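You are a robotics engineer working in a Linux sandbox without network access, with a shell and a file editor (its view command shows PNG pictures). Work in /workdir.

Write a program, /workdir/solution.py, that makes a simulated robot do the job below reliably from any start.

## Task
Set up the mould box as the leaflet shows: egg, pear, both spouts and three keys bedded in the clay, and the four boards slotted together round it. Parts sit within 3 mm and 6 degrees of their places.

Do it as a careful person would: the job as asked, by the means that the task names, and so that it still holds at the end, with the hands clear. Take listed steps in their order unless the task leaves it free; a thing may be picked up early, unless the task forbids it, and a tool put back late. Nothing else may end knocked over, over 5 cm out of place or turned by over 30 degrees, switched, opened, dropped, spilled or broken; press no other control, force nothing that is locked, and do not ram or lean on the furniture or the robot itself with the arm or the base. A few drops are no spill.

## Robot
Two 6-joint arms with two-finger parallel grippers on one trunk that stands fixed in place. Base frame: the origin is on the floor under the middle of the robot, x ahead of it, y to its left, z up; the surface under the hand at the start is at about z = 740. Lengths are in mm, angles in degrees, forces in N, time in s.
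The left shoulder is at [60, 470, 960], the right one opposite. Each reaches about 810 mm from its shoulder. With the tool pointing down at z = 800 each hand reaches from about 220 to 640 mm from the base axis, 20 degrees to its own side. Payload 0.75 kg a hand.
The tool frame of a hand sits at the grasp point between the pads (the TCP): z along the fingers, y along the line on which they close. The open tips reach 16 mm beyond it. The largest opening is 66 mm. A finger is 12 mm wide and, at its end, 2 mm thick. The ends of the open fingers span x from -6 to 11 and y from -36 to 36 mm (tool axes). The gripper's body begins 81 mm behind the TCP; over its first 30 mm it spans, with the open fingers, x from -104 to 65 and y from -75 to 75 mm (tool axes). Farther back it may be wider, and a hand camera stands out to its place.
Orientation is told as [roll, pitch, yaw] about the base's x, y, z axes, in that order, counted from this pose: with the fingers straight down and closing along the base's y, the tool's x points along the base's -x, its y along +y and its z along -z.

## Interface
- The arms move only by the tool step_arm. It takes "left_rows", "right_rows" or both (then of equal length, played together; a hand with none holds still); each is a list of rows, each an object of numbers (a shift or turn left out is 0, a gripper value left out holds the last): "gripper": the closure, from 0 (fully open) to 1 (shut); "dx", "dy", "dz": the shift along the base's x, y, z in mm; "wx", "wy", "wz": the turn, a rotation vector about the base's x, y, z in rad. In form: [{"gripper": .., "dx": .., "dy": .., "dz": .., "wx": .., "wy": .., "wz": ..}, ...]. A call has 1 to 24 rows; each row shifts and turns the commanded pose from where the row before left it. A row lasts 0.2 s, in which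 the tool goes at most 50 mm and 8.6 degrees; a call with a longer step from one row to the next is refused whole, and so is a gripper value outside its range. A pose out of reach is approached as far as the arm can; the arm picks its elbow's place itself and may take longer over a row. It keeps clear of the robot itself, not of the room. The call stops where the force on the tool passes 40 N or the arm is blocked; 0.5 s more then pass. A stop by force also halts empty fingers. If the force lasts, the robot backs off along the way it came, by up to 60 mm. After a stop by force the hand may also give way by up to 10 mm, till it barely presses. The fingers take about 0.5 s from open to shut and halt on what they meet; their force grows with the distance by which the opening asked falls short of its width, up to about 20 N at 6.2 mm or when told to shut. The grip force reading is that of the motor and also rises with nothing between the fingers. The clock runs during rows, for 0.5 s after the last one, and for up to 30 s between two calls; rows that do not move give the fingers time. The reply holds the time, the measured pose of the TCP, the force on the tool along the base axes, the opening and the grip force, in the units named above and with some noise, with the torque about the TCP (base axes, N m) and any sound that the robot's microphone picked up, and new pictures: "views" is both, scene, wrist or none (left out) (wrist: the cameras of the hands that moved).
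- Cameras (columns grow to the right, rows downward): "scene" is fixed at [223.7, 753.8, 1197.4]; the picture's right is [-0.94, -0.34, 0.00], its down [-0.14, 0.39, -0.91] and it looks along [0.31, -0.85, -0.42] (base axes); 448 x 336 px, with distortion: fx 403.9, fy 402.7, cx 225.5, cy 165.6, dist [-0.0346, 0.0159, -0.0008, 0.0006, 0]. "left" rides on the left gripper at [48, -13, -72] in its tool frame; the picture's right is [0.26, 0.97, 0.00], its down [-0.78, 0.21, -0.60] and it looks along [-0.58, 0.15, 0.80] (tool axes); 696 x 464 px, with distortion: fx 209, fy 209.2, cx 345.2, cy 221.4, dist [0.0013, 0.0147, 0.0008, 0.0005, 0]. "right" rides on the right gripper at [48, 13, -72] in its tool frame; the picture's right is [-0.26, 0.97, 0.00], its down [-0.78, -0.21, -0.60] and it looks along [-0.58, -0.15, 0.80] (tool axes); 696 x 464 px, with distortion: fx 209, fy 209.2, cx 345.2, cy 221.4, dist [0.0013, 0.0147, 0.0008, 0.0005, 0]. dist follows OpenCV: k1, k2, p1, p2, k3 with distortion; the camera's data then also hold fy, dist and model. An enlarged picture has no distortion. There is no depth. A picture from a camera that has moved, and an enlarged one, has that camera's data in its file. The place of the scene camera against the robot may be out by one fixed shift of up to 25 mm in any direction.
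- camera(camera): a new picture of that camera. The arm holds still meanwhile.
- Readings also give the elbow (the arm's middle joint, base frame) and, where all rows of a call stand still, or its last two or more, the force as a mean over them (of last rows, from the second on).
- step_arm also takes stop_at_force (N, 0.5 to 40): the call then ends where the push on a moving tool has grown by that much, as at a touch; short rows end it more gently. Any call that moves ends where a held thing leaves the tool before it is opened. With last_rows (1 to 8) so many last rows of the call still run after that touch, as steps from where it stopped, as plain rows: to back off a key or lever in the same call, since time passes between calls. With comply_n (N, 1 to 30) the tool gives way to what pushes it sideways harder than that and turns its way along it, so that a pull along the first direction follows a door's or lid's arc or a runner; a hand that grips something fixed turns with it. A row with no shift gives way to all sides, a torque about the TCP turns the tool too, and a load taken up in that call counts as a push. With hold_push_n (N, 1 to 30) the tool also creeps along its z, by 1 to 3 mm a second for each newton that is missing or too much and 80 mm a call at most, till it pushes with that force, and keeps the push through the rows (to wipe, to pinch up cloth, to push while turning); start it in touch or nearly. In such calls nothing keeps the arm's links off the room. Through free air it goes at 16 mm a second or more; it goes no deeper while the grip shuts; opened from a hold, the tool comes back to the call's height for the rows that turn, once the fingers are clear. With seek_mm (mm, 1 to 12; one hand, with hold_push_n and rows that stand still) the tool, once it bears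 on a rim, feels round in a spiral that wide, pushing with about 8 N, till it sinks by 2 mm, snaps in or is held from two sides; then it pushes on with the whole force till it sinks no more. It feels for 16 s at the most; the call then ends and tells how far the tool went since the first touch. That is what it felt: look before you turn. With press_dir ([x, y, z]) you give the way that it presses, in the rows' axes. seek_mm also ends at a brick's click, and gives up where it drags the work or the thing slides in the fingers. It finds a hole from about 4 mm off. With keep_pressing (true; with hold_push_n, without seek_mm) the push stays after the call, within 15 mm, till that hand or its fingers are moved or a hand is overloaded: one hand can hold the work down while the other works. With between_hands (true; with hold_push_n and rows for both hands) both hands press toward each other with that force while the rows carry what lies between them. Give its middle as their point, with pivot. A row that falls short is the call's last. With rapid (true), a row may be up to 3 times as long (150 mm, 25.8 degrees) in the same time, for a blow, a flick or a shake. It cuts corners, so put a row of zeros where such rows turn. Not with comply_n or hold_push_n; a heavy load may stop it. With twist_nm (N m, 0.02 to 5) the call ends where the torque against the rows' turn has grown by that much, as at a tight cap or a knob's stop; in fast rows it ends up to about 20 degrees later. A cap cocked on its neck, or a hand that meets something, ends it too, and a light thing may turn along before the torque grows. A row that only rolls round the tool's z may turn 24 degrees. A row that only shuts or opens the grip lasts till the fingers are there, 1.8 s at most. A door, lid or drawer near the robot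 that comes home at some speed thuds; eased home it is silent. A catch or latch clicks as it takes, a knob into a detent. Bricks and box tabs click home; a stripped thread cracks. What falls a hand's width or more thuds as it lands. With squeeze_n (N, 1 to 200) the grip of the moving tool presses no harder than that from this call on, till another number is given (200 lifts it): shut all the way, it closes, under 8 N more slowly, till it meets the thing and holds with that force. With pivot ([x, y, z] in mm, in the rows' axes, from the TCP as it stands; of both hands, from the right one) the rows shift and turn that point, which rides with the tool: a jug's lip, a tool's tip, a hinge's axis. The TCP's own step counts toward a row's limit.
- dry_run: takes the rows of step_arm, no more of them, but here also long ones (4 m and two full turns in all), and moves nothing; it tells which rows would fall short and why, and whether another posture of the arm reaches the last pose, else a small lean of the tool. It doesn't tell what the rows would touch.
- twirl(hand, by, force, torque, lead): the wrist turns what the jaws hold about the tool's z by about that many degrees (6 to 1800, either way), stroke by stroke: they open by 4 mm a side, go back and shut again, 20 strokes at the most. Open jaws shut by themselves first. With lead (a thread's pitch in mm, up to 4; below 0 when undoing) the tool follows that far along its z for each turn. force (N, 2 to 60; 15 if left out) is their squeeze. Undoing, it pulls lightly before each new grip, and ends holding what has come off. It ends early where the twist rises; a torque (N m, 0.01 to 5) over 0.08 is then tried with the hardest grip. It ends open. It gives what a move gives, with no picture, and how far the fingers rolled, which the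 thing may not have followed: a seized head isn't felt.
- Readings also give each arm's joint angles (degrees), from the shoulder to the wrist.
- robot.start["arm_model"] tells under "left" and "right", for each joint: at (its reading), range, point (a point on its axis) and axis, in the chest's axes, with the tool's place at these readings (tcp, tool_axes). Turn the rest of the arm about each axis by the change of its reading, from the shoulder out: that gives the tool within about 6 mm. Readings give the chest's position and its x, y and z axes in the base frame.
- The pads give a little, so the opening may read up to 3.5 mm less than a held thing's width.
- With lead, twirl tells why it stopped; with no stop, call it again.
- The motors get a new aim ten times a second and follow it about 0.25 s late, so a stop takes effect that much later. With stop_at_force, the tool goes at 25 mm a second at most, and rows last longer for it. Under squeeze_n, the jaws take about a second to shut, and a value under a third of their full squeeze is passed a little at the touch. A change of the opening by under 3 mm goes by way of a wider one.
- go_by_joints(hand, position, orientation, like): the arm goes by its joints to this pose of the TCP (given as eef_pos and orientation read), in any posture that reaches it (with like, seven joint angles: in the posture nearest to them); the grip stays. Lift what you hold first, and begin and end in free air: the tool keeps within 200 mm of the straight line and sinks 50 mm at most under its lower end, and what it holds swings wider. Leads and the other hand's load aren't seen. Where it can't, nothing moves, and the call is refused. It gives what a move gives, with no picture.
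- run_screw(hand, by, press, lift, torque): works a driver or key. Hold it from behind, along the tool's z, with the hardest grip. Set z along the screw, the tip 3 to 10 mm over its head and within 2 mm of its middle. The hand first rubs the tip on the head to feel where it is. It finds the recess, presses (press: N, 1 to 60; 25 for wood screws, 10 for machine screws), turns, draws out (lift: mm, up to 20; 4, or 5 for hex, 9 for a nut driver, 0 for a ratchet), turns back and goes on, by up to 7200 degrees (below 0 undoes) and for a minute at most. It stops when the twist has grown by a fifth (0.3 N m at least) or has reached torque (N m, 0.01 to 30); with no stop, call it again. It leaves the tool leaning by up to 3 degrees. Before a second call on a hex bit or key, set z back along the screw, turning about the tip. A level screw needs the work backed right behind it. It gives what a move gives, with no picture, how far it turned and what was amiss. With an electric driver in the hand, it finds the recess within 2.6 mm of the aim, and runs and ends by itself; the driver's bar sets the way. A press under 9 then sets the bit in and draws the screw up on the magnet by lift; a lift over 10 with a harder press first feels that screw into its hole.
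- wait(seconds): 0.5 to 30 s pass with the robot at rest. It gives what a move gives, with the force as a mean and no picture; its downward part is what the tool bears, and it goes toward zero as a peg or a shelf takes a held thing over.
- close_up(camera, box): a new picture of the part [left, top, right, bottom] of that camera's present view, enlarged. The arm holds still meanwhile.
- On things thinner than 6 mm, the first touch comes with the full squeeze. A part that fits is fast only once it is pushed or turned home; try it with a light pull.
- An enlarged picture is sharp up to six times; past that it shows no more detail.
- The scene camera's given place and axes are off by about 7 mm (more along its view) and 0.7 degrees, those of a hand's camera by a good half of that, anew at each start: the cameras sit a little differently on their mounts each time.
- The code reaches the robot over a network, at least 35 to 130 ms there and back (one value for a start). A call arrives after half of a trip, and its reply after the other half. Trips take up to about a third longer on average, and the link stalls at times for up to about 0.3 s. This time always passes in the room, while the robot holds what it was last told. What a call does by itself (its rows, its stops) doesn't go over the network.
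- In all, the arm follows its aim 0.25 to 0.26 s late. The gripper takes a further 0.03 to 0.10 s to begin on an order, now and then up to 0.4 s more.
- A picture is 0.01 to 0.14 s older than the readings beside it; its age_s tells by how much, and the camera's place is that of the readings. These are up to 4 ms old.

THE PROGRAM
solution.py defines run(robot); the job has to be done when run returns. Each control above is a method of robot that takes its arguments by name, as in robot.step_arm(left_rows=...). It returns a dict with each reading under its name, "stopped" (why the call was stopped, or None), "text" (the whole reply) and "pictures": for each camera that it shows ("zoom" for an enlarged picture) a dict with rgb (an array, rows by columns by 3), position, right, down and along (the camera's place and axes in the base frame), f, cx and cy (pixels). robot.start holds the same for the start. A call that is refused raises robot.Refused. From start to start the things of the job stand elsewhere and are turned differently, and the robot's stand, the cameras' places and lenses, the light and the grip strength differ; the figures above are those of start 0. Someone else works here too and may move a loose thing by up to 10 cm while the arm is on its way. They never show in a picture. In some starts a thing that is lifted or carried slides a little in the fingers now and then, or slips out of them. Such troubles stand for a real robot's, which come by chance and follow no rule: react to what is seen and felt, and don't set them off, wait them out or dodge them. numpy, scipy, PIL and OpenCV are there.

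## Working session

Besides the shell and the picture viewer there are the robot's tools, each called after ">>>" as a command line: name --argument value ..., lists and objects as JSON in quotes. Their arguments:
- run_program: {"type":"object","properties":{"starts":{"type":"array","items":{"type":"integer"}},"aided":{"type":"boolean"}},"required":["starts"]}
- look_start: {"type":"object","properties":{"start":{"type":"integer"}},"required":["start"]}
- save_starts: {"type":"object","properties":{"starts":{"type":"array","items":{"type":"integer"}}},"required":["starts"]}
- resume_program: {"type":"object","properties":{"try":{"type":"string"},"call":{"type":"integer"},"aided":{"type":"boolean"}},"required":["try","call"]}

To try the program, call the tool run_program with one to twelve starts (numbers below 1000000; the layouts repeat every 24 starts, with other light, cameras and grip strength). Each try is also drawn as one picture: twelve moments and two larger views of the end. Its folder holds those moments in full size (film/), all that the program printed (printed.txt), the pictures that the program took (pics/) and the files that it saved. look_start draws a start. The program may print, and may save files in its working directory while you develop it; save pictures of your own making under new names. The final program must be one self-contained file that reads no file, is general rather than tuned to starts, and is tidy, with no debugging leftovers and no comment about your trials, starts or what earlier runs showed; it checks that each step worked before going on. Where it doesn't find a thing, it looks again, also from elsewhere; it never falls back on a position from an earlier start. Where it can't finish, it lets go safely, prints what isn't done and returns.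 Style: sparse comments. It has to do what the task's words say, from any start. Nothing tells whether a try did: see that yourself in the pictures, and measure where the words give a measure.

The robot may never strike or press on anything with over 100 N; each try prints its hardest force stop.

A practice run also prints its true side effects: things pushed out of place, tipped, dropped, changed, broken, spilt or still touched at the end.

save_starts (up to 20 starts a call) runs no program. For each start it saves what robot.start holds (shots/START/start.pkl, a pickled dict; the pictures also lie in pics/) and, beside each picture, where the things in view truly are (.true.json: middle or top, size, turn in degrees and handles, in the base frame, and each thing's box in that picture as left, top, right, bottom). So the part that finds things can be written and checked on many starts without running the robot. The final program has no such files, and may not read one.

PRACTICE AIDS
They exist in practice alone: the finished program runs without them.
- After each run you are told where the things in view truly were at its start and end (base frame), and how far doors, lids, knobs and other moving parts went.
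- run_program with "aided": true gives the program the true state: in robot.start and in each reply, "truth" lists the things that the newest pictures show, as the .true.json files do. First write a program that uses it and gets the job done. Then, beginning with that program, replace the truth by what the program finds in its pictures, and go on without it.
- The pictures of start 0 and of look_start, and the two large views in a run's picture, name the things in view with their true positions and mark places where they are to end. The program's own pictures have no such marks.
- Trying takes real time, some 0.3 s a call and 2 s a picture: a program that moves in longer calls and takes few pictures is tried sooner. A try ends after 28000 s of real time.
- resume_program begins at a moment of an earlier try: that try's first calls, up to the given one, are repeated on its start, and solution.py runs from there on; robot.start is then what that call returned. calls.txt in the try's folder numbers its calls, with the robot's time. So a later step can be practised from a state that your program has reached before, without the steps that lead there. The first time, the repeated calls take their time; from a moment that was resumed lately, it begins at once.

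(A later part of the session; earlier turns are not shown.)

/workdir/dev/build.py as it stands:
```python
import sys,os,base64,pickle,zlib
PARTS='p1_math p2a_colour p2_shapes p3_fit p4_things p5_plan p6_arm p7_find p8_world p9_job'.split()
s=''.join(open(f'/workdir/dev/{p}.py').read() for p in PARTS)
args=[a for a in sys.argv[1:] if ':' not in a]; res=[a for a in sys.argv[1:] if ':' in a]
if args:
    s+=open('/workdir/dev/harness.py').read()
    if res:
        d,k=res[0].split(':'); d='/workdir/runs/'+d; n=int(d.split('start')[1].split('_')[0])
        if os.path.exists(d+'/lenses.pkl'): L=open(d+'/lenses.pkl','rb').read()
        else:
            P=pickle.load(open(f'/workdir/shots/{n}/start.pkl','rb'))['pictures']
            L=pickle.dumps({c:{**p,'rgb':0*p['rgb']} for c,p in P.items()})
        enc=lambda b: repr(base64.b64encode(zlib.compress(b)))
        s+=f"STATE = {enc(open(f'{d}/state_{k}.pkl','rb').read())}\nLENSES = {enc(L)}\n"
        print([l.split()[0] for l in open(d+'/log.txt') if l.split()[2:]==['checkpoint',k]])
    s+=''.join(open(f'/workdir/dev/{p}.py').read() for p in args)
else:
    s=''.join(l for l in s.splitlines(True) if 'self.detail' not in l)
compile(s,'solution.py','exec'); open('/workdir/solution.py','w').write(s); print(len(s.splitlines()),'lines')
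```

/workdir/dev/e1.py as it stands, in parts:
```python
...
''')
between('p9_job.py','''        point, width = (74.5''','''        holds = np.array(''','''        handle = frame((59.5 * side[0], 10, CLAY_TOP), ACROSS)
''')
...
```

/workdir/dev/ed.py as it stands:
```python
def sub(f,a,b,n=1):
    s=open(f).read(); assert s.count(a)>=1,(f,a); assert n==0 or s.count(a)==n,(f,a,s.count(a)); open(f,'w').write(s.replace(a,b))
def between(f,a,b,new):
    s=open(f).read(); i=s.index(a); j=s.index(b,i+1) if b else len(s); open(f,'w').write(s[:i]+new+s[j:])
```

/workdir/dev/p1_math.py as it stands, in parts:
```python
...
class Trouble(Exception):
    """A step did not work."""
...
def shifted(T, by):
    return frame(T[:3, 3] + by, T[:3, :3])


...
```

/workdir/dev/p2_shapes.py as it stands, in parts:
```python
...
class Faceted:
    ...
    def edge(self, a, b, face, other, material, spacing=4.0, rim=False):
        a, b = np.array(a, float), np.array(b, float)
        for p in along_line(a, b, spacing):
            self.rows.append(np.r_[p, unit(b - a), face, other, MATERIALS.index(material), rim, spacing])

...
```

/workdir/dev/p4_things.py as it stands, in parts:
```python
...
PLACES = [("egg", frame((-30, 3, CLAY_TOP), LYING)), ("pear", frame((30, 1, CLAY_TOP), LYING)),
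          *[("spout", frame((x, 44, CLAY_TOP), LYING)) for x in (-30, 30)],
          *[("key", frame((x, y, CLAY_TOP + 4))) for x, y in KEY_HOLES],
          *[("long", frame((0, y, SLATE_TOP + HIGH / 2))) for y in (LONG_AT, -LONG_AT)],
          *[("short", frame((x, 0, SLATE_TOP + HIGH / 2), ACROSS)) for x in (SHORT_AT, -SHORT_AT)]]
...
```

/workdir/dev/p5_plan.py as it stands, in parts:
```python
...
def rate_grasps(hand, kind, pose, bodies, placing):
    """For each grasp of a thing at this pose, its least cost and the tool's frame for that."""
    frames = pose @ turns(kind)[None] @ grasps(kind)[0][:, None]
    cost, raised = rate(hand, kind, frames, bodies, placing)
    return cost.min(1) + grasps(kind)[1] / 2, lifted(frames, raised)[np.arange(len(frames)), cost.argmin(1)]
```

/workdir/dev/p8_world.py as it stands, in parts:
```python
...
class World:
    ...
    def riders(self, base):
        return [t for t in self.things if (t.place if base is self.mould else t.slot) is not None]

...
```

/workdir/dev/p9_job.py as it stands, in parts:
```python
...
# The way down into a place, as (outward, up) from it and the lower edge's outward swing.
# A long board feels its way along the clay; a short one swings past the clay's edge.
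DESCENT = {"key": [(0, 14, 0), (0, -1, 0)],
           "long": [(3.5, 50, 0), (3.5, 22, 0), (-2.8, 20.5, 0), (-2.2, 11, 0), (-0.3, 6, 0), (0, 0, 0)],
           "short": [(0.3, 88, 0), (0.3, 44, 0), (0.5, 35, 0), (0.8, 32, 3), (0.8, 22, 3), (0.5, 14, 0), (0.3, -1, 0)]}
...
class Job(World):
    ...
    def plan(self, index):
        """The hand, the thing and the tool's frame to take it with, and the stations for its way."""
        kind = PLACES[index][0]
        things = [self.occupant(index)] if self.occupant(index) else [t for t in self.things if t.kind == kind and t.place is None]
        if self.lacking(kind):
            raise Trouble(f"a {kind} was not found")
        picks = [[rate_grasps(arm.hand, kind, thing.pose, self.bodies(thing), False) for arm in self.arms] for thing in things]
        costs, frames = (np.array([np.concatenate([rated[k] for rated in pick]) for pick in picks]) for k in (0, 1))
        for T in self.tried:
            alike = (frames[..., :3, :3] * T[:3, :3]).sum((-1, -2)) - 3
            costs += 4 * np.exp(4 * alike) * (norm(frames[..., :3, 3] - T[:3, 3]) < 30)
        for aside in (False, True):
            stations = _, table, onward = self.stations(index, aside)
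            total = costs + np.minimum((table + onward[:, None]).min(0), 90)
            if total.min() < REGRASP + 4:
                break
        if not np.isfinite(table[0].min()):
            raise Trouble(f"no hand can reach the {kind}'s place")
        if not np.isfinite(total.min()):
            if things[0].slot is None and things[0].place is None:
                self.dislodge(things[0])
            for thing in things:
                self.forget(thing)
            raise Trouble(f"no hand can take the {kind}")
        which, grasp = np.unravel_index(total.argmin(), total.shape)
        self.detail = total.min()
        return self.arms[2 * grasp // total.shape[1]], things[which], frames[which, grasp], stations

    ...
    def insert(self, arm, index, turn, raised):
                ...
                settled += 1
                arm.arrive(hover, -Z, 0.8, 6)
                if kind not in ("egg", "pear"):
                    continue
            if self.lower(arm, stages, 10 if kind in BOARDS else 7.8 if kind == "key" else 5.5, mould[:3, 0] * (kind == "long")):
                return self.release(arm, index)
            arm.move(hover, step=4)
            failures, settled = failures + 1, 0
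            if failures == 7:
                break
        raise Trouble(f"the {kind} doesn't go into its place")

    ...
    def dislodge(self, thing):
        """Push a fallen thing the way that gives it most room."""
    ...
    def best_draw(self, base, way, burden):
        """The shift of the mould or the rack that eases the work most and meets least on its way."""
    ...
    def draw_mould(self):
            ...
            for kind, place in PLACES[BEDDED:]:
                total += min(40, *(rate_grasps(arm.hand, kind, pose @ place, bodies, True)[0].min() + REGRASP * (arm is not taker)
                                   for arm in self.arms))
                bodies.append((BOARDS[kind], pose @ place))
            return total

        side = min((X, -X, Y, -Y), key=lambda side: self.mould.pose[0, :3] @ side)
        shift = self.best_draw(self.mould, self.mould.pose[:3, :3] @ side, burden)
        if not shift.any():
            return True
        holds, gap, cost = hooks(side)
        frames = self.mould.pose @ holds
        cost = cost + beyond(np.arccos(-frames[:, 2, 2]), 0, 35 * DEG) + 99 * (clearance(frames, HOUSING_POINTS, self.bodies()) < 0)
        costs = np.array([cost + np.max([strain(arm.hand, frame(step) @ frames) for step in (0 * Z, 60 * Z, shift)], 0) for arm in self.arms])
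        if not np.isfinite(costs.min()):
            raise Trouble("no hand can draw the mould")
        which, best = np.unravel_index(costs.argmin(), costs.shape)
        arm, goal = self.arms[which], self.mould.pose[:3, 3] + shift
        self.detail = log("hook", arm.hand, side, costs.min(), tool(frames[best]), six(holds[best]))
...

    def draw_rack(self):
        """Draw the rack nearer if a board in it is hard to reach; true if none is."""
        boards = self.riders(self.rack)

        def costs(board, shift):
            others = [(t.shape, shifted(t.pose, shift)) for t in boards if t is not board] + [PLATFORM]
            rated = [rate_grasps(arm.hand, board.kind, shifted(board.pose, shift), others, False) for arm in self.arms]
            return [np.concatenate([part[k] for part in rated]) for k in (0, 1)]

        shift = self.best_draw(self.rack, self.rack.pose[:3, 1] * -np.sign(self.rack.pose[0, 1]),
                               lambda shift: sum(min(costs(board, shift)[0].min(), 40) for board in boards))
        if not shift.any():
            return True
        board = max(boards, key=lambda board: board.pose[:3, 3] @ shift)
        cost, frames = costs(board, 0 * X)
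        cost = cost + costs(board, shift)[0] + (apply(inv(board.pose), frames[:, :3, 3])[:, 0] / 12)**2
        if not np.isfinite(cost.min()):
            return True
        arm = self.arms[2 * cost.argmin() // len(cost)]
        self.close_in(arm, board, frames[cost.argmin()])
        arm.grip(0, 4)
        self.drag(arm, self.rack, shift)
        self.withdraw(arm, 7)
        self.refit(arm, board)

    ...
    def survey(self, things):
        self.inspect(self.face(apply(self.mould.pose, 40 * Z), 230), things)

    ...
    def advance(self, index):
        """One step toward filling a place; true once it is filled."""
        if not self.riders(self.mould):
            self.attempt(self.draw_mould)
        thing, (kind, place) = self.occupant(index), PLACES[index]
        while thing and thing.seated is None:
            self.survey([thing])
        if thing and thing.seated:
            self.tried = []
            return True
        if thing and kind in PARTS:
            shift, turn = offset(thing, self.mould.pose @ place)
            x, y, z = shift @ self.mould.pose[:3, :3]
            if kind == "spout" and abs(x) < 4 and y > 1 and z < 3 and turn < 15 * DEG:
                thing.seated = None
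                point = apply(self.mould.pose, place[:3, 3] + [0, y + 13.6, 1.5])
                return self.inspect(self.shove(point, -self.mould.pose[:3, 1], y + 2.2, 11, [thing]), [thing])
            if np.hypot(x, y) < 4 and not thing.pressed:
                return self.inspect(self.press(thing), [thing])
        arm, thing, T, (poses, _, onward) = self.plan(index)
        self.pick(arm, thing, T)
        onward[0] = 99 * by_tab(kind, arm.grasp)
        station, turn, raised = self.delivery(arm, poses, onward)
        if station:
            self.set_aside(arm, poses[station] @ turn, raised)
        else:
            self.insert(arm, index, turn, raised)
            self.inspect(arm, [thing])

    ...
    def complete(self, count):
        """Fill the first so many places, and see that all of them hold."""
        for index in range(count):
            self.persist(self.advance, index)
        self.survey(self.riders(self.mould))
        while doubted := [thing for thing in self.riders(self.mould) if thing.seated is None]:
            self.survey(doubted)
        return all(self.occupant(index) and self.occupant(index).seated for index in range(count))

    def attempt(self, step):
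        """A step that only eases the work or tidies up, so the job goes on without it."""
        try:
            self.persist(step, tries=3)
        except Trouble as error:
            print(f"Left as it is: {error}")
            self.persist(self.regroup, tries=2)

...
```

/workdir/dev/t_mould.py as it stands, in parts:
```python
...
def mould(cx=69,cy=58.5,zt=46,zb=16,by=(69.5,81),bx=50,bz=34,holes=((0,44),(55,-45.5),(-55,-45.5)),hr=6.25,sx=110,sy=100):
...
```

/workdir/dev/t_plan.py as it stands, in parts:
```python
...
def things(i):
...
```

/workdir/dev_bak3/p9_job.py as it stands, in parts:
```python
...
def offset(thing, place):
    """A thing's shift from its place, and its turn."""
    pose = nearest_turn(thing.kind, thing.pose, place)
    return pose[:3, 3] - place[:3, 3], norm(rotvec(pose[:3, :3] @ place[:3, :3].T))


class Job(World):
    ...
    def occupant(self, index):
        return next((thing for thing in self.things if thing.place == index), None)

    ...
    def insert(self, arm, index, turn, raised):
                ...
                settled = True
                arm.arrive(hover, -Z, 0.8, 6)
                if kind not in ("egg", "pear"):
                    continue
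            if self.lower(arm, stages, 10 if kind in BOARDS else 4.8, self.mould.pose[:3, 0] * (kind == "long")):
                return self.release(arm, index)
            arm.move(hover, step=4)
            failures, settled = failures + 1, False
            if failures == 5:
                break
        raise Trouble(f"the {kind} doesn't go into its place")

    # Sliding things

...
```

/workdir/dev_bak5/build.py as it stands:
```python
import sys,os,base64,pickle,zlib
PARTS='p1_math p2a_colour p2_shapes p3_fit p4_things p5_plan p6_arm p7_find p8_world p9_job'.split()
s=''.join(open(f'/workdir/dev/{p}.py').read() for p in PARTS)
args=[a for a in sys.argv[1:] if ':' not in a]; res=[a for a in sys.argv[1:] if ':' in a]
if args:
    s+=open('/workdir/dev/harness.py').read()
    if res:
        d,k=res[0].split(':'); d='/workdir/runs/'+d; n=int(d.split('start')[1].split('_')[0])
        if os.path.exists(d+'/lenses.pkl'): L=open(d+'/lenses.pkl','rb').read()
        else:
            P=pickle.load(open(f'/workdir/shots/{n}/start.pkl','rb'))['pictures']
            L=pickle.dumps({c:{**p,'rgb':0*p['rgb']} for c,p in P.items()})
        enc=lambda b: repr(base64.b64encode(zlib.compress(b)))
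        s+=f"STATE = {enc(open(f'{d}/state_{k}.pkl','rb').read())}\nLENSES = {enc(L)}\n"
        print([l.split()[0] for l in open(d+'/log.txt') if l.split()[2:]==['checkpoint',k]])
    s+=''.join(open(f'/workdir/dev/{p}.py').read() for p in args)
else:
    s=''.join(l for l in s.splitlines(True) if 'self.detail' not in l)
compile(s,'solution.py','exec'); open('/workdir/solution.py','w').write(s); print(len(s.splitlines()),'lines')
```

```bash
cd /workdir; cat dev/p4_things.py; cat dev/harness.py dev/x_all.py; cat dev/ed.py
```

```text
# ------------------------------------------------------- the things of the job

SLATE_TOP, BATTEN_TOP, CLAY_TOP = 18.0, 34.0, 46.0
CLAY_X, CLAY_Y = 68.0, 58.0
KEY_HOLES = ((0, 44), (54, -44), (-54, -44))
EGG_BED = ((30, 8), (24.3, 16.2), (18, 19.9), (10, 21), (2.5, 20.3), (-5, 18.9), (-12.5, 15.9), (-19, 10.9), (-24, 5))
PEAR_BED = ((30, 8), (25.3, 17.6), (18.5, 21.7), (10, 21.9), (2, 19.2), (-5.5, 15.2), (-13.5, 11.8), (-21.5, 10.4), (-28, 5.6))


def rectangle(x0, x1, y0, y1):
    return [(x0, y0), (x1, y0), (x1, y1), (x0, y1)]


def block(shape, x, y, z, material, spacing=4.0):
    shape.prism(rectangle(*x, *y), (X, Y, Z), *z, material, spacing)
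    shape.piece(corners(x, y, z))


def mould_shape():
    """Origin on the table; the spouts' grooves open toward +y."""
    shape = Faceted()
    block(shape, (-110, 110), (-100, 100), (0, SLATE_TOP), "slate", 7)
    for y in ((68.5, 80.5), (-80.5, -68.5)):
        block(shape, (-50, 50), y, (SLATE_TOP, BATTEN_TOP), "wood")
    plan = [(-CLAY_X, -CLAY_Y), (CLAY_X, -CLAY_Y)] + [(x, CLAY_Y) for x in (CLAY_X, 44, 16, -16, -44, -CLAY_X)]
    shape.prism(plan, (X, Y, Z), SLATE_TOP, CLAY_TOP, "clay", skip=lambda p: p[2] > 40 and abs(abs(p[0]) - 30) < 1)
    shape.piece(corners((-CLAY_X, CLAY_X), (-CLAY_Y, CLAY_Y), (SLATE_TOP, CLAY_TOP)))
    for x, bed in ((-30, EGG_BED), (30, PEAR_BED)):
        side = [(CLAY_Y, 14), *bed]
        shape.hollow([(x - r, y) for y, r in side] + [(x + r, y) for y, r in side[::-1]], CLAY_TOP, "clay")
    for x, y in KEY_HOLES:
        shape.hollow([(x + 6.1 * np.cos(t), y + 6.1 * np.sin(t)) for t in np.linspace(0, 2 * np.pi, 15)], CLAY_TOP, "clay")
    return shape


MOULD = mould_shape()

# Small parts turn about z, which runs to the blunt end, the spout's wide end or the key's dome.
PARTS = {
    "egg": Turned([(-26, 0), (-26, 4), (-22, 10), (-15.5, 15), (-8, 17.9), (-0.5, 19.5), (7, 20), (14.8, 18.9),
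                   (21.2, 15.2), (26.1, 7), (26.1, 0)], "white"),
    "pear": Turned([(-28, 0), (-27.9, 4.7), (-22.5, 9.3), (-14.5, 10.8), (-9, 12.4), (-5, 14.9), (1, 18.3), (9, 21),
                    (17.4, 20.7), (21.1, 19), (24.2, 16.5), (28.1, 7), (28.1, 0)], "green", cuts=(-14.5, -9, -5)),
    "spout": Turned([(-13.6, 0), (-13.6, 7.15), (13.6, 13.15), (13.6, 0)], "yellow"),
    "key": Turned([(-13.1, 0), (-13.1, 4.5), (-11.8, 5.7), (-3.11, 5.7), (-3.1, 9.6), (4, 9.5), (8, 8.2), (11.2, 5.2), (13, 1.8), (13.1, 0)],
                  "red", cuts=(-3.11,)),
}
THICK, HIGH = 9.0, 80.0
LONG_AT, SHORT_AT, SLOT, TAB = 63.25, 73.25, 5.5, 15.25


def board_shape(slot, up, material):
    """Origin in the middle, x along it and z up. Beyond each slot is a tab."""
    shape, half = Faceted(), slot + SLOT + TAB
    notch = [(SLOT + 1.5, 40), (SLOT, 37), (SLOT, -0.5), (-SLOT, -0.5), (-SLOT, 37), (-SLOT - 1.5, 40)]
    plan = [(-half, -40), (half, -40), (half, 40), *[(s * slot + x, z) for s in (1, -1) for x, z in notch], (-half, 40)]
    shape.prism([(up * x, up * z) for x, z in plan], (X, Z, Y), -THICK / 2, THICK / 2, material)
    for x, z in (((-half, half), (-40, -0.5)), ((SLOT - slot, slot - SLOT), (-0.5, 40)),
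                 ((slot + SLOT, half), (-0.5, 40)), ((-half, -slot - SLOT), (-0.5, 40))):
        shape.piece(corners(x, (-THICK / 2, THICK / 2), up * np.array(z)))
    shape.stress, shape.half, shape.up = 1.7 * X, half, up
    return shape


def solid(*boxes):
    shape = Faceted()
    for box in boxes:
        shape.piece(corners(*box))
    return shape


def rack_shape():
    shape = solid(((-40, 40), (-90, 90), (0, 8)), ((-40, 40), (-84.3, 84.3), (8, 28)))
    ribs = [pose[1, 3] + side * 10.3 for _, pose in RACKED[::-1] for side in (1, -1)]
    comb = [(y + dy, z) for y in ribs for dy, z in ((5, 8), (5, 28), (-5, 28), (-5, 8))]
    shape.prism([(-90, 0), (90, 0), (90, 8), *comb, (-90, 8)], (Y, Z, X), -40, 40, "wood")
    shape.rows = [row for row in shape.rows if abs(row[0]) > 39.9 or abs(row[1]) > 84]
    return shape


def prop_shape(half_x, half_y, height, ribs=()):
    shape = solid(*[((x - half, x + half), (y - 2, y + 2), (height, 28.5)) for x, half, rows in ribs for y in rows])
    block(shape, (-half_x, half_x), (-half_y, half_y), (0, height), "wood", 6)
    return shape


SPOUT_STANDS = ((-25, 13, 34.0), (85, 13, 34.0))
MODEL_REST = prop_shape(115, 40, 6, [(-85, 22, (20.5, 2, -18)), (30, 22, (17, -13))] + [(x, 14, (21, 3.5)) for x, _, _ in SPOUT_STANDS])
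KEY_BLOCK = prop_shape(75, 20, 16)
BOARDS = {"long": board_shape(SHORT_AT, 1, "white"), "short": board_shape(LONG_AT, -1, "wood")}
RACKED = [(kind, frame((0, y, 48))) for kind, y in (("long", -69), ("short", -23), ("long", 23), ("short", 69))]
RACK = rack_shape()
SHAPES = {"mould": MOULD, "rack": RACK, **PARTS, **BOARDS}
PLATFORM = (solid(((-400, 175), (-700, 700), (0, 890))), np.eye(4))

LYING, ACROSS = rot(-X * np.pi / 2), rot(Z * np.pi / 2)
# The leaflet's order, in the mould's frame.
PLACES = [("egg", frame((-30, 3, CLAY_TOP), LYING)), ("pear", frame((30, 1, CLAY_TOP), LYING)),
          *[("spout", frame((x, 44, CLAY_TOP), LYING)) for x in (-30, 30)],
          *[("key", frame((x, y, CLAY_TOP + 4))) for x, y in KEY_HOLES],
          *[("long", frame((0, y, SLATE_TOP + HIGH / 2))) for y in (LONG_AT, -LONG_AT)],
          *[("short", frame((x, 0, SLATE_TOP + HIGH / 2), ACROSS)) for x in (SHORT_AT, -SHORT_AT)]]
# How a small part rests on a flat top: the height of its middle, and its axis' rise.
RESTS = {"egg": [(19, 17 * DEG), (26, -90 * DEG)], "pear": [(17, 20 * DEG), (28, -90 * DEG)], "key": [(13, 90 * DEG), (9.5, 0)],
         "spout": [(9.8, 12 * DEG), (13.6, 90 * DEG), (13.6, -90 * DEG)]}
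SPOUT_HIGH = SPOUT_STANDS[0][2]


def resting(point, toward, rise):
    return frame(point, rot(Z * toward) @ rot(Y * (np.pi / 2 - rise)))


class Thing:
    def __init__(self, kind, pose, slot=None):
        self.kind, self.pose, self.slot = kind, pose, slot
        self.place, self.seated, self.proven, self.doubted, self.pressed = None, None, False, False, False

    @property
    def shape(self):
        return SHAPES[self.kind]

    @property
    def body(self):
        return self.shape, self.pose


# ----------------------------------------------------------------- the gripper

OPEN, TIP, PAD_X = 66.0, 16.0, 2.8
# A finger's sections: z, x from and to, and its inner and outer y beyond half the opening.
FINGER = np.array([(TIP, -2.3, 7.9, 0, 1.5), (-14.6, -13.2, 13.7, 3, 15.5), (-40, -29, 28, 3, 28), (-68, -29, 28, 3, 28)])
HOUSING = (((-25, 25), (-75, 75), (-92, -68)), ((-116, -60), (-30, 30), (-130, -88)),
           ((40, 65), (-34, 34), (-84, -62)), ((-45, 45), (-45, 45), (-200, -92)))
LENS = np.array([48.0, 0, -72])


def finger_section(z, gap, side):
    x0, x1, inner, outer = (np.interp(-z, -FINGER[:, 0], column) for column in FINGER.T[1:])
    return corners((x0, x1), side * (0.51 * gap + np.array([inner, outer])), [z])


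@functools.cache
def fingers(gap):
    """The fingers as a camera sees them; only their ends' edges are known well."""
    shape = Faceted()
    for side in (-1, 1):
        sections = [finger_section(z, gap, side) for z in FINGER[:, 0]]
        shape.convex(np.concatenate(sections[:2]), "black", 1.9)
        shape.piece(np.concatenate(sections[1:]))
    shape.rows = [row for row in shape.rows if row[2] > FINGER[1, 0] + 0.1]
    return shape


def with_margin(points, margin):
    return np.c_[points, np.broadcast_to(margin, len(points))]


@functools.cache
def finger_points(gap):
    sections = [finger_section(z, gap, side) for z in (16, 11, 5, -2, -10, -20, -30, -42) for side in (-1, 1)]
    points = np.concatenate([np.r_[s, (s[:2] + s[2:]) / 2] for s in sections])
    return with_margin(points, 0.06 * (TIP - points[:, 2]))


def housing_points():
    points = []
    for box in HOUSING:
        grid = corners(*(np.linspace(a, b, int(np.ceil((b - a) / 24)) + 1) for a, b in box))
        points.append(grid[(np.isclose(grid, [a for a, _ in box]) | np.isclose(grid, [b for _, b in box])).sum(1) >= 2])
    return with_margin(np.concatenate(points), 8.0)


HOUSING_POINTS = housing_points()
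FOREARM_SHAPE = solid(((-40, 40), (-40, 40), (-30, FOREARM + 30)))
HOUSING_SHAPE = solid(*HOUSING)


# ======================= development only
import pickle, os, io, time as _time
np.set_printoptions(precision=1, suppress=True, linewidth=200)
LOG = open("log.txt", "w", buffering=1)
class Counting:
    def __init__(s, robot): s.r, s.n, s.t, s.start, s.Refused, s.last = robot, 0, 0., robot.start, robot.Refused, robot.start; s.pics = 0
    def __getattr__(s, name):
        f = getattr(s.r, name)
        def call(**k):
            s.n += 1
            r = f(**k); s.t = r.get("time_s", s.t) or s.t; s.last = r; s.pics += len(r.get("pictures") or {})
            for t in r.get("truth") or []: TRUTH[t["name"]] = [u for u in r["truth"] if u["name"] == t["name"]]
            return r
        return call
ROBOT = None; TRUTH = {}
def log(*a):
    print("%3d %5.0f" % (ROBOT.n, ROBOT.t), *[("%.2f" % v if isinstance(v, (float, np.floating)) else v) for v in a], file=LOG)
def six(T): return as_six(T) / [1, 1, 1, DEG, DEG, DEG]
def overlay(name, P, fits, text=""):
    im = P.rgb[..., ::-1].clip(0, 255).astype("u1").copy()
    for f in fits:
        if f is not None and hasattr(f, "detail"):
            for uv, g in zip(P.project(f.detail[0]), f.detail[1]):
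                if abs(uv).max() < 3000: cv2.circle(im, (int(uv[0] * 4), int(uv[1] * 4)), 5, (255, 60, 0) if g > .2 else (0, 0, 255), -1, cv2.LINE_AA, 2)
    t = "%d %s %s" % (ROBOT.n, name, text + " ".join("%.2f" % f.support for f in fits if f is not None))
    cv2.putText(im, t, (5, 24), 0, .8, (0, 0, 0), 4); cv2.putText(im, t, (5, 24), 0, .8, (0, 255, 255), 2)
    cv2.imwrite("o%03d_%s.jpg" % (ROBOT.n, name), im, [cv2.IMWRITE_JPEG_QUALITY, 80])
def spy(cls, name, after):
    f = getattr(cls, name)
    def g(self, *a, **k):
        r = f(self, *a, **k); after(self, r, *a, **k); return r
    setattr(cls, name, g)
def _s(self, r, view, *a, **k):
    if r: overlay("mould", view, [r]); log("mould", view.arm.hand if hasattr(view, "arm") else "scene", r.support, r.seen, six(inv(self.mould.pose @ CLAY_MIDDLE) @ r.pose @ CLAY_MIDDLE))
spy(World, "fit_mould", _s)
def _s(self, r, view, *a, **k): overlay("rack", view, [r]); log("rack", r.support, r.seen, six(r.pose))
spy(World, "fit_rack", _s)
def _s(self, r, arm): log("mount", arm.hand, six(arm.mount))
spy(World, "find_fingers", _s)
def _s(self, r): log("calibrated", six(self.mould.pose), *[(a.offsets / DEG, six(a.extra)) for a in self.arms])
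spy(World, "study_mould", _s)
_fr = fit_resting
def fit_resting(view, kind, *a):
    r = _fr(view, kind, *a); overlay(kind, view, [r]); log("part", kind, r.support, r.seen, r.pose[:3, 3], heading(r.pose[:3, 2]) / DEG, np.arcsin(r.pose[2, 2].clip(-1, 1)) / DEG); return r
MOVES = []
def _s(self, r, path, **k): MOVES.append((ROBOT.n, self.hand, self.aim, self.q, self.goal, self.way, self.trim, self.force, self.moment))
spy(Arm, "follow", _s)
def _s(self, r, T, onward, *a):
    ms = [m for m in MOVES[-4:] if np.allclose(m[4], self.goal)]
    log("arrive", r, *[self.frame_at(m[3])[:3, 3] - T[:3, 3] for m in ms], "way", self.way, "trim", np.round(self.trim / DEG, 2).tolist())
spy(Arm, "arrive", _s)
def _s(self, r, arm, views):
    for i, v in enumerate(views): overlay("held%d" % i, v, [r])
    one = Fit(views[:1], arm.held.shape, r.pose, [2, 2, 2, .05, .05, .05], 3, self.bodies())
    G = inv(arm.grasp); log("held", arm.held.kind, len(views), r.support, r.seen, "gap", arm.gap, "at", G[:3, 3], "axis", np.round(G[:3, 2], 3).tolist(), "shift", r.shift / [1, 1, 1, DEG, DEG, DEG], "one", one.pose[:3, 3] - r.pose[:3, 3], angle(one.pose[:3, 2], r.pose[:3, 2]) / DEG)
    keep("held", arm.held.kind, views, r.pose, self)
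spy(World, "fit_held", _s)
KEPT = []
def against_truth(kind, pose, mould):
    name = NAMES[kind]
    if name in TRUTH and "mould board" in TRUTH:
        m = TRUTH["mould board"][0]; M = flat(*m["centre"][:2], m["yaw"] * DEG); mine = apply(inv(mould), pose[:3, 3])
        t = min(TRUTH[name], key=lambda t: norm(apply(inv(M), t["centre"]) - mine))
        log("  truth: est-true", mine - apply(inv(M), t["centre"]), "est", mine, "tilt", t["tilt"])
LAST = {}
spy(World, "sight_mould", lambda self, r, view: LAST.update(mould=r))
def keep(what, kind, views, pose, w):
    if len(views) > 1: against_truth(kind, pose, LAST["mould"])
    KEPT.append((what, kind, ROBOT.n, [(cv2.imencode(".png", v.rgb.clip(0, 255).astype("u1"))[1], v.focal, v.centre, v.pose, v.cast, getattr(v, "gap", None), getattr(v, "tool", None), [(a.pose, round(a.gap)) for a in w.arms if not a.watching]) for v in views], pose, w.mould.pose, [(t.kind, t.pose, t.place) for t in w.things]))
HUNTS = []
def hunted(w, kind, views, fit, wide):
    if len(views) < 2: return log("hunt first", kind)
    pack = lambda views: [(cv2.imencode(".png", v.rgb.clip(0, 255).astype("u1"))[1], v.focal, v.centre, v.pose, v.cast, v.gap, v.tool) for v in views]
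    for i, v in enumerate(views): overlay("hunt%d" % i, v, [fit])
    log("hunt", kind, len(views), *([fit.support, fit.seen, fit.pose[:3, 3], "y", np.round(fit.pose[:3, 1], 2).tolist(), "z", np.round(fit.pose[:3, 2], 2).tolist()] if fit else []), "truth", [(t["centre"], t["tilt"]) for t in TRUTH.get(NAMES[kind], [])])
    HUNTS.append((kind, ROBOT.n, pack(views), w.mould.pose, w.rack and w.rack.pose, [(t.kind, t.pose, t.place) for t in w.things], TRUTH.get(NAMES[kind]), TRUTH.get("mould board"), pack(wide)))
    pickle.dump(HUNTS, open("hunts.pkl", "wb"))
NAMES = {"long": "long board", "short": "short board", "key": "mould key", "spout": "pouring spout", "egg": "clay egg", "pear": "clay pear"}
def _s(self, r, arm, thing): log("refit", thing.kind, thing.pose[:3, 3])
spy(World, "refit", _s)
def tool(T): return "at %s lean %.0f to %.0f camx %.0f" % (T[:3, 3], np.arccos(-T[2, 2]) / DEG, heading(T[:3, 2]) / DEG, heading(T[:3, 0]) / DEG)
def _s(self, r, index): log("=== plan", index, r[1].kind, r[0].hand, "cost", self.detail, len(r[3][0]), tool(r[2]))
spy(Job, "plan", _s)
def _s(self, r, arm, poses, onward): log("delivery station", r[0], "of", len(poses), "raised", r[2], tool(poses[r[0]] @ r[1] @ arm.grasp))
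spy(Job, "delivery", _s)
_lower = Job.lower
def lower(self, arm, stages, *a):
    k = len(MOVES); miss = getattr(self, "detail", None); r = _lower(self, arm, stages, *a); M = self.mould.pose[:3, :3]
    log("lower", r, "miss", miss, *[(arm.frame_at(m[3])[:3, 3] - arm.frame_at(m[4])[:3, 3]) @ M for m in MOVES[k:]], "F", arm.force); self.detail = None
    return r
Job.lower = lower
_slide = Arm.slide
def slide(self, T, *a):
    k = len(MOVES); log("slide", self.hand, tool(self.pose), "to", T[:3, 3], "gap", self.gap)
    try: _slide(self, T, *a)
    finally: log("slid", *[(self.frame_at(m[3])[:3, 3] - self.frame_at(m[4])[:3, 3], m[7]) for m in MOVES[k:]], "gap", self.gap)
Arm.slide = slide
def _s(self, r, thing): log("pressed", thing.kind)
spy(Job, "press", _s)
def _s(self, r, thing): log("dislodged", thing.kind, r is not None)
spy(Job, "dislodge", _s)
def hook(self, thing, fit, views, shift, turn):
    for i, v in enumerate(views): overlay("set%d_%d" % (i, thing.place), v, [fit])
    log("set", thing.place, thing.kind, thing.seated, fit.support, "off", shift, "turn", turn / DEG, len(views)); keep("set", thing.kind, views, fit.pose, self)
Job.detail_hook = hook
_advance = Job.advance
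def advance(self, index):
    if not self.occupant(index) and not os.path.exists("state_%d.pkl" % index): checkpoint(self, index)
    return _advance(self, index)
Job.advance = advance
class Pk(pickle.Pickler):
    def persistent_id(s, o):
        if o is ROBOT: return "ROBOT"
        if isinstance(o, (Faceted, Turned)):
            for k, v in [*SHAPES.items(), ("rest", MODEL_REST), ("block", KEY_BLOCK), ("platform", PLATFORM[0])]:
                if o is v: return "shape " + k
        if isinstance(o, type) and o.__name__ in ("Job", "Arm", "Thing"): return "class " + o.__name__
class Upk(pickle.Unpickler):
    def persistent_load(s, k):
        return ROBOT if k == "ROBOT" else globals()[k[6:]] if k[:5] == "class" else {**SHAPES, "rest": MODEL_REST, "block": KEY_BLOCK, "platform": PLATFORM[0]}[k[6:]]
def checkpoint(job, name):
    job.detail = None
    with open("state_%s.pkl" % name, "wb") as f: Pk(f).dump((job, ROBOT.n))
    log("checkpoint", name)
def finish():
    pickle.dump(KEPT, open("kept.pkl", "wb")); pickle.dump(MOVES, open("moves.pkl", "wb"))
STATE = None
class Enough(Exception): pass
COUNT = [0, 8]; SAID = []
def troubled(error):
    log("TROUBLE", error); COUNT[0] += 1
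    SAID.append(str(error))
    if COUNT[0] >= COUNT[1] or SAID[-2:] == [str(error)] * 2 and "not found" in str(error): raise Enough(str(error))
def begin(robot):
    global ROBOT
    import base64, zlib
    ROBOT = Counting(robot)
    if STATE:
        ROBOT.start = {"pictures": pickle.loads(zlib.decompress(base64.b64decode(LENSES)))}
        job, ROBOT.n = Upk(io.BytesIO(zlib.decompress(base64.b64decode(STATE)))).load()
    else:
        job = Job(ROBOT)
    pickle.dump({c: {**p, "rgb": 0 * p["rgb"]} for c, p in ROBOT.start["pictures"].items()}, open("lenses.pkl", "wb"))
    return job


def run(robot):
    job = begin(robot); t0 = _time.process_time()
    try:
        try: job.work()
        except (Trouble, robot.Refused) as e: print("gave up:", e)
        job.stand_down()
        missing = [kind for index, (kind, _) in enumerate(PLACES) if not (job.occupant(index) and job.occupant(index).seated)]
        print("MISSING" if missing else "DONE", missing)
    except Enough as e: print("enough:", e)
    finally:
        print(ROBOT.n, ROBOT.t, ROBOT.pics, "cpu", round(_time.process_time() - t0)); finish()
def sub(f,a,b,n=1):
    s=open(f).read(); assert s.count(a)>=1,(f,a); assert n==0 or s.count(a)==n,(f,a,s.count(a)); open(f,'w').write(s.replace(a,b))
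def between(f,a,b,new):
    s=open(f).read(); i=s.index(a); j=s.index(b,i+1) if b else len(s); open(f,'w').write(s[:i]+new+s[j:])
```

```bash
cd /workdir; cp -r dev dev_bak6; cat > /tmp/e.py <<'EOF'
from ed import *
f='p9_job.py'
sub(f,'''# A long board feels its way along the clay; a short one swings past the clay's edge.''','''# A long board comes in over its batten and feels its way along the clay; a short one swings past the clay's edge.''')
sub(f,'"long": [(3.5, 50, 0), (3.5, 22, 0), (-2.8, 20.5, 0),','"long": [(11, 50, 0), (11, 22.5, 0), (-2.8, 20.5, 0),')
sub(f,'''            if failures == 7:
                break
        raise Trouble(f"the {kind} doesn't go into its place")''','''            if failures == 5:
                break
        for thing in self.riders(self.mould):
            thing.seated = None if thing.kind == "spout" else thing.seated
        raise Trouble(f"the {kind} doesn't go into its place")''')
sub(f,'''            if things[0].slot is None and things[0].place is None:
                self.dislodge(things[0])
''','''            if things[0].slot is None and things[0].place is None and self.draw_rack(things[0]):
                self.dislodge(things[0])
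''')
between(f,'    def draw_rack(self):','        if not shift.any():\n            return True\n        board =','''    def draw_rack(self, *stuck):
        """Draw the rack nearer if a board in it, or a thing stuck behind it, is hard to reach; true if that gains nothing."""
        boards = self.riders(self.rack)

        def costs(thing, shift):
            others = [(t.shape, shifted(t.pose, shift)) for t in boards if t is not thing] + self.fixtures
            pose = thing.pose if thing in stuck else shifted(thing.pose, shift)
            rated = [rate_grasps(arm.hand, thing.kind, pose, others, False) for arm in self.arms]
            return [np.concatenate([part[k] for part in rated]) for k in (0, 1)]

        if not boards:
            return True
        shift = self.best_draw(self.rack, self.rack.pose[:3, 1] * -np.sign(self.rack.pose[0, 1]),
                               lambda shift: sum(min(costs(thing, shift)[0].min(), 40) for thing in stuck or boards))
''')
between(f,'    def advance(self, index):','        if thing and kind in PARTS:\n            shift, turn = offset(thing, self.mould.pose @ place)','''    def is_filled(self, index):
        return bool(self.occupant(index) and self.occupant(index).seated)

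    def advance(self, last):
        """One step toward filling the places up to this one; true once they are filled."""
        if not self.riders(self.mould):
            self.attempt(self.draw_mould)
        for index in range(last + 1):
            thing, (kind, place) = self.occupant(index), PLACES[index]
            while thing and thing.seated is None:
                self.survey([thing])
            if not self.is_filled(index):
                break
        else:
            self.tried = []
            return True
''')
sub(f,'return all(self.occupant(index) and self.occupant(index).seated for index in range(count))','return all(map(self.is_filled, range(count)))')
sub(f,'if not (job.occupant(index) and job.occupant(index).seated)]','if not job.is_filled(index)]')
EOF
cd dev; PYTHONPATH=. python3 /tmp/e.py; cd ..; grep -n "def draw_rack" -A32 dev/p9_job.py; python3 dev/build.py 033_start106:6 x_all; ./L 033_start106 "checkpoint|TROUBLE|plan" | head -30
```

```text
353:    def draw_rack(self, *stuck):
354-        """Draw the rack nearer if a board in it, or a thing stuck behind it, is hard to reach; true if that gains nothing."""
355-        boards = self.riders(self.rack)
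356-
357-        def costs(thing, shift):
358-            others = [(t.shape, shifted(t.pose, shift)) for t in boards if t is not thing] + self.fixtures
359-            pose = thing.pose if thing in stuck else shifted(thing.pose, shift)
360-            rated = [rate_grasps(arm.hand, thing.kind, pose, others, False) for arm in self.arms]
361-            return [np.concatenate([part[k] for part in rated]) for k in (0, 1)]
362-
363-        if not boards:
364-            return True
365-        shift = self.best_draw(self.rack, self.rack.pose[:3, 1] * -np.sign(self.rack.pose[0, 1]),
366-                               lambda shift: sum(min(costs(thing, shift)[0].min(), 40) for thing in stuck or boards))
367-        if not shift.any():
368-            return True
369-        board = max(boards, key=lambda board: board.pose[:3, 3] @ shift)
370-        cost, frames = costs(board, 0 * X)
371-        cost = cost + costs(board, shift)[0] + (apply(inv(board.pose), frames[:, :3, 3])[:, 0] / 12)**2
372-        if not np.isfinite(cost.min()):
373-            return True
374-        arm = self.arms[2 * cost.argmin() // len(cost)]
375-        self.close_in(arm, board, frames[cost.argmin()])
376-        arm.grip(0, 4)
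377-        self.drag(arm, self.rack, shift)
378-        self.withdraw(arm, 7)
379-        self.refit(arm, board)
380-
381-    def restore_rack(self):
382-        """Push the rack back if it was drawn far; true once it is near where it stood."""
383-        rack, back = self.rack, (self.rack_home - self.rack.pose)[:3, 3]
384-        if norm(back) < 40:
385-            return True
['334']
2427 lines
 75 170 checkpoint a
 75 170 checkpoint 0
 75 170 === plan 0 egg right cost 8.21 37 at [ 356.6 -279.8 774.3] lean 6 to 127 camx 167
 94 220 === plan 0 egg left cost 3.05 1 at [316.2 70.7 769.3] lean 24 to -140 camx -151
121 282 checkpoint 1
121 282 === plan 1 pear left cost 5.73 1 at [331.4 -1.8 773.6] lean 32 to -20 camx 168
146 330 checkpoint 2
146 330 === plan 2 spout right cost 7.30 43 at [ 478.1 -338. 789.4] lean 8 to 152 camx -177
165 379 === plan 2 spout left cost 2.24 1 at [329.7 7. 761.8] lean 26 to -90 camx -90
226 488 checkpoint 3
226 488 === plan 3 spout right cost 6.63 1 at [ 462.6 -226.2 788.4] lean 14 to -13 camx 4
253 536 checkpoint 4
253 536 === plan 4 key left cost 5.79 1 at [643.9 119.5 767.9] lean 31 to -37 camx -162
258 554 TROUBLE the key is not where it was
267 567 === plan 4 key right cost 6.80 1 at [473.5 -93.5 764.1] lean 40 to -4 camx -4
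305 644 checkpoint 5
305 644 === plan 5 key right cost 4.27 1 at [625.4 -84.2 765.6] lean 34 to 45 camx 44
334 702 checkpoint 6
334 702 TROUBLE no hand can take the key
343 725 TROUBLE no hand can take the key
350 744 TROUBLE no hand can take the key
357 766 TROUBLE no hand can take the key
364 790 TROUBLE no hand can take the key
371 816 TROUBLE no hand can take the key
378 841 TROUBLE no hand can take the key
```

>>> resume_program --try "033_start106" --call 334 --aided true

```text
start 106: the program ran to its end; ended at 1200 s after 292 calls; force stops 0; side effects: none; picture: runs/034_start106/film.png
truly, at the start (base frame, mm): mould board middle [499.0, 65.0, 763.0], turned -94.0 degrees; clay egg middle [356.0, -278.0, 759.0], turned -102.0 degrees; pouring spout middle [473.0, -225.0, 774.0], turned -87.0 degrees; clay pear middle [326.0, 0.0, 757.0], turned -103.0 degrees; pouring spout middle [480.0, -335.0, 774.0], turned -87.0 degrees; mould key middle [637.0, -73.0, 753.0], turned -26.0 degrees; mould key middle [487.0, -93.0, 753.0], turned 158.0 degrees; mould key middle [649.0, 116.0, 753.0], turned 19.0 degrees; long board middle [514.0, 284.0, 788.0], turned -58.0 degrees; short board middle [553.0, 308.0, 788.0], turned -58.0 degrees; long board middle [592.0, 332.0, 788.0], turned -58.0 degrees; short board middle [631.0, 357.0, 788.0], turned -58.0 degrees; model rest middle [461.0, -251.0, 755.0], turned -87.0 degrees; key block middle [555.0, -185.0, 748.0], turned -90.0 degrees; board rack middle [573.0, 320.0, 754.0], turned -58.0 degrees
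truly, at the end (base frame, mm): mould board middle [499.0, 65.0, 763.0], turned -94.0 degrees; clay egg middle [504.0, 94.0, 786.0], turned -94.0 degrees; pouring spout middle [542.0, 32.0, 785.0], turned -94.0 degrees; clay pear middle [497.0, 35.0, 787.0], turned -94.0 degrees; pouring spout middle [546.0, 91.0, 785.0], turned -94.0 degrees; mould key middle [451.0, 14.0, 790.0], turned 11.0 degrees; mould key middle [543.0, 61.0, 790.0], turned -163.0 degrees; mould key middle [460.0, 122.0, 790.0], turned 37.0 degrees; long board middle [436.0, 70.0, 798.0], turned -95.0 degrees; short board middle [505.0, 137.0, 798.0], turned -4.0 degrees; long board middle [562.0, 60.0, 798.0], turned -94.0 degrees; short board middle [494.0, -9.0, 798.0], turned -4.0 degrees
Trying again: no hand can take the key
Trying again: the long has moved
DONE []
626 1200.0 91 cpu 47
```

```bash
cd /workdir; ./L 034_start106 "plan|lower|set |TROUBLE|hunt|slid|deliv|draw|pressed" 0 700 230
```

```text
334 0 draw rack 0 0.00 0 40
334 0 draw rack 38 0.00 4 40
334 0 draw rack 38 -20.00 6 40
334 0 draw rack 38 20.00 36 40
334 0 draw rack 80 0.00 39 40
334 0 draw rack 80 -20.00 11 15.13
334 0 draw rack 80 20.00 41 15.13
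334 0 draw rack 120 0.00 42 15.13
334 0 draw rack 120 -20.00 44 15.13
334 0 draw rack 120 20.00 48 15.13
342 729 slide left at [511. 283.4 824. ] lean 0 to -102 camx -59 to [432.5 267.9 824. ] gap 8.30
350 742 slid ([0.7, 3.5, 0.3], [7.4, -1.4, -2. ]) ([1. , 1.7, 0.5], [5.9, -1.8, -2.2]) ([0.9, 1.2, -0.4], [6.2, -2. , -2.4]) ([-0. , 0.5, -0.3], [5.5, -1.9, -2.4]) ([-0.4, -0.1, 0.1], [5.4, -0.7, -2. ]) ([0.9, -0.2, -0. ], [6.3, -
355 748 TROUBLE no hand can take the key
359 752 hunt first key
362 756 hunt key 2 0.91 177.76 [688.8 202.9 751.3] y [-0.94, -0.33, 0.01] z [0.01, -0.01, 1.0] truth [[451.0, 14.0, 790.0], 0), [543.0, 61.0, 790.0], 0), [691.0, 207.0, 753.0], 0)]
362 756 === plan 6 key left cost 6.89 1 at [684.9 204.4 764.9] lean 29 to -22 camx 157
373 785 delivery station 0 of 1 raised 0.58 at [454.4 120.6 803.3] lean 29 to -3 camx 177
384 799 lower True miss ([0.7, -0.1, 0.1], (0.5225247462756756)) [-0.5 0.1 -0.1] [-0.3 0.4 2.1] F [-0.7 0.7 3.8]
390 804 set 6 key True 0.83 off [-1. -0.1 0.7] turn 1.79 2
394 808 set 0 egg True 0.92 off [-0.6 -0.4 1.3] turn 0.67 2
395 808 set 1 pear True 0.84 off [-0.5 -0.4 1.5] turn 5.07 2
396 808 set 3 spout True 0.84 off [-0.8 2.1 -0.5] turn 0.52 2
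397 808 set 2 spout None 0.85 off [-1. 4.2 -1.2] turn 0.58 2
398 808 set 5 key True 0.95 off [-0.5 -0.9 1. ] turn 1.79 2
399 808 set 4 key True 0.86 off [-0.3 -0. 0.5] turn 1.74 2
400 808 set 6 key True 0.99 off [-0.9 -0.4 0.9] turn 3.68 2
404 814 set 2 spout False 0.93 off [-0.9 4.8 -1.1] turn 0.33 2
411 827 lower True miss None [ 1.5 0.1 -0.1] [1.7 0.3 0.9] [ 1.7 -0.1 0.5] F [0.3 0.1 1.9]
411 827 slide left at [576.6 89.7 803.3] lean 28 to -30 camx -93 to [559.9 93. 802.8] gap 0.00
414 831 slid ([0.5, -0.7, -1.4], [5.7, -5.2, -2.8]) ([2.5, 0.8, 0.2], [7.4, -4.3, -1.2]) ([2.4, 0.8, 0.3], [6.5, -4.7, -1.1]) gap 0.00
420 836 set 2 spout True 0.91 off [-0.7 0.3 -0.1] turn 0.39 2
425 840 set 0 egg True 0.97 off [-0.4 -0.3 1. ] turn 1.12 2
426 840 set 1 pear True 0.83 off [-0.4 -0.2 1.5] turn 4.96 2
427 840 set 3 spout None 0.92 off [ 0.2 4.1 -0.8] turn 2.10 2
428 840 set 2 spout True 0.95 off [-0. 1.5 -0.1] turn 0.79 2
429 840 set 5 key True 0.86 off [0.9 0.4 0.1] turn 2.96 2
430 840 set 4 key True 0.81 off [0.8 0.9 0.5] turn 2.62 2
431 840 set 6 key True 0.85 off [0.3 0.8 0.1] turn 2.97 2
435 846 set 3 spout True 0.93 off [-0.5 2.5 -0.7] turn 1.21 2
435 846 draw rack 0 0.00 0 0.00
435 846 draw rack 38 0.00 34 0.00
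435 846 draw rack 38 -20.00 36 0.00
435 846 draw rack 38 20.00 36 0.00
435 846 draw rack 80 0.00 39 0.00
435 846 draw rack 80 -20.00 41 0.00
435 846 draw rack 80 20.00 41 0.00
435 846 draw rack 120 0.00 42 0.00
435 846 draw rack 120 -20.00 44 0.00
435 846 draw rack 120 20.00 48 0.00
435 846 === plan 7 long left cost 5.09 1 at [507. 321.1 819.5] lean 35 to -59 camx -59
445 867 delivery station 0 of 1 raised 0.00 at [560.6 70.4 826.7] lean 35 to -95 camx -95
472 916 lower True miss ([0.1, -0.8, -0.7], (0.21841273568507558)) [0.8 1.1 2. ] [1.5 0.4 1.9] [ 1.9 -0.3 3.1] [ 0.5 0.8 -1.3] [-0.4 3.7 1.1] [0.5 2.6 4.2] [1. 1.3 6.2] [0.3 1.5 2.6] F [ 1. -1.2 -0.4]
477 921 set 7 long True 0.82 off [0.4 0.6 0.1] turn 0.25 2
477 921 === plan 8 long left cost 0.08 1 at [443.2 252.4 826.3] lean 7 to -65 camx 121
481 935 TROUBLE the long has moved
481 935 === plan 8 long left cost 0.08 1 at [430.4 270.2 826.8] lean 7 to -65 camx -59
491 955 delivery station 0 of 1 raised 0.00 at [435.1 75. 829.2] lean 7 to -102 camx -95
508 985 lower True miss ([0.2, -0. , -0.9], (0.57930583238162)) [-0.2 0.6 -1. ] [-0.1 0.2 -0.3] [ 0.4 0.7 -0.6] [ 0.2 -1.7 -0.7] [ 1.1 -2.6 -1. ] [ 2.2 -1.5 0.6] [ 1.9 -0.1 0.8] [ 2.1 -0.2 1.5] F [ 0.6 -0.6 2.7]
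513 990 set 8 long True 0.80 off [-0.5 0.7 0.1] turn 0.67 2
513 990 === plan 9 short left cost 2.92 1 at [543.8 344.1 819.5] lean 35 to -59 camx -59
524 1015 delivery station 0 of 1 raised 0.00 at [479.7 -11.1 829.1] lean 35 to -5 camx -5
550 1067 lower True miss ([0.8, -0.8, 3.3], (0.619363858044)) [-0.3 -0.1 0.9] [ 0.1 0.1 -0.8] [ 0.1 0. -0.1] [0.7 0.4 1.9] [ 1.3 -0.9 1.7] [ 0.9 -0.1 2.3] [ 0.2 -0.1 -2.7] [-0.9 -0.4 -2.6] [-1.2 -0.7 -2.1] [-0.9 -0.7 -0.8] [-0.3 -
555 1072 set 9 short True 0.93 off [0.8 0. 1. ] turn 0.55 2
555 1072 === plan 10 short left cost 0.11 1 at [478.9 280.3 823.5] lean 7 to -59 camx -59
566 1100 delivery station 0 of 1 raised 0.00 at [498.5 137.1 830. ] lean 6 to -11 camx -5
586 1140 lower True miss ([0.9, 0.2, -0.5], (0.5762000377159935)) [ 0.8 0.7 -1.8] [0.4 0.4 0.5] [0.4 0.1 0.9] [ 0.2 -0.1 0.6] [ 0.8 -0.2 -0.4] [1. 0.1 0.2] [ 0.8 -0.2 -0.3] [ 0.6 -0.3 -0.5] [ 0.8 -0.4 -1.6] [ 0.4 0.4 -0.1] [-0. 0.
591 1145 set 10 short True 0.89 off [0.1 0.3 0.1] turn 0.64 2
594 1148 set 8 long True 0.85 off [-0.6 -0.1 0. ] turn 0.33 2
594 1148 set 10 short True 0.89 off [-1.1 0.3 -0.1] turn 1.75 2
594 1148 set 7 long True 0.87 off [ 1. -0. 0.7] turn 0.13 2
594 1148 set 9 short True 0.91 off [-0.2 -0.2 -0.1] turn 0.17 2
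595 1148 set 0 egg True 0.93 off [-0.4 -1.1 0.6] turn 0.55 2
596 1148 set 1 pear True 0.75 off [-1.2 -0.9 1.8] turn 2.08 2
597 1148 set 3 spout True 0.89 off [-0.4 0.2 -1.2] turn 0.79 2
598 1148 set 2 spout True 0.85 off [-0.4 0. -0.8] turn 0.91 2
599 1148 set 5 key True 0.97 off [-2. -0.2 2.2] turn 0.55 2
600 1148 set 4 key True 0.90 off [-0.5 -0.8 0.5] turn 2.52 2
601 1148 set 6 key True 0.88 off [-0.7 -0.3 0.4] turn 3.43 2
607 1163 lower True miss None [-0.3 -0.7 -1.4] [-1.4 -2.1 -2. ] [ 0.1 -0.4 -1.2] F [-1.5 2.6 1.4]
607 1163 slide left at [408.1 236. 768.9] lean 28 to 30 camx -47 to [475.8 276.4 770.1] gap 0.00
615 1175 slid ([-0.6, -1. , -1.4], [-2.6, 2.8, 1.2]) ([-0.6, -1.9, -0.5], [-3.1, 2.6, 1.7]) ([-1.1, -1.7, -1. ], [-3.2, 1.5, 0.6]) ([-0.8, -0.4, 0. ], [-3.2, 2. , 2.6]) ([-0.3, -0.8, 0.3], [-3.7, 2.4, 2.2]) ([-0.2, -0.3, -0.5], [-
```

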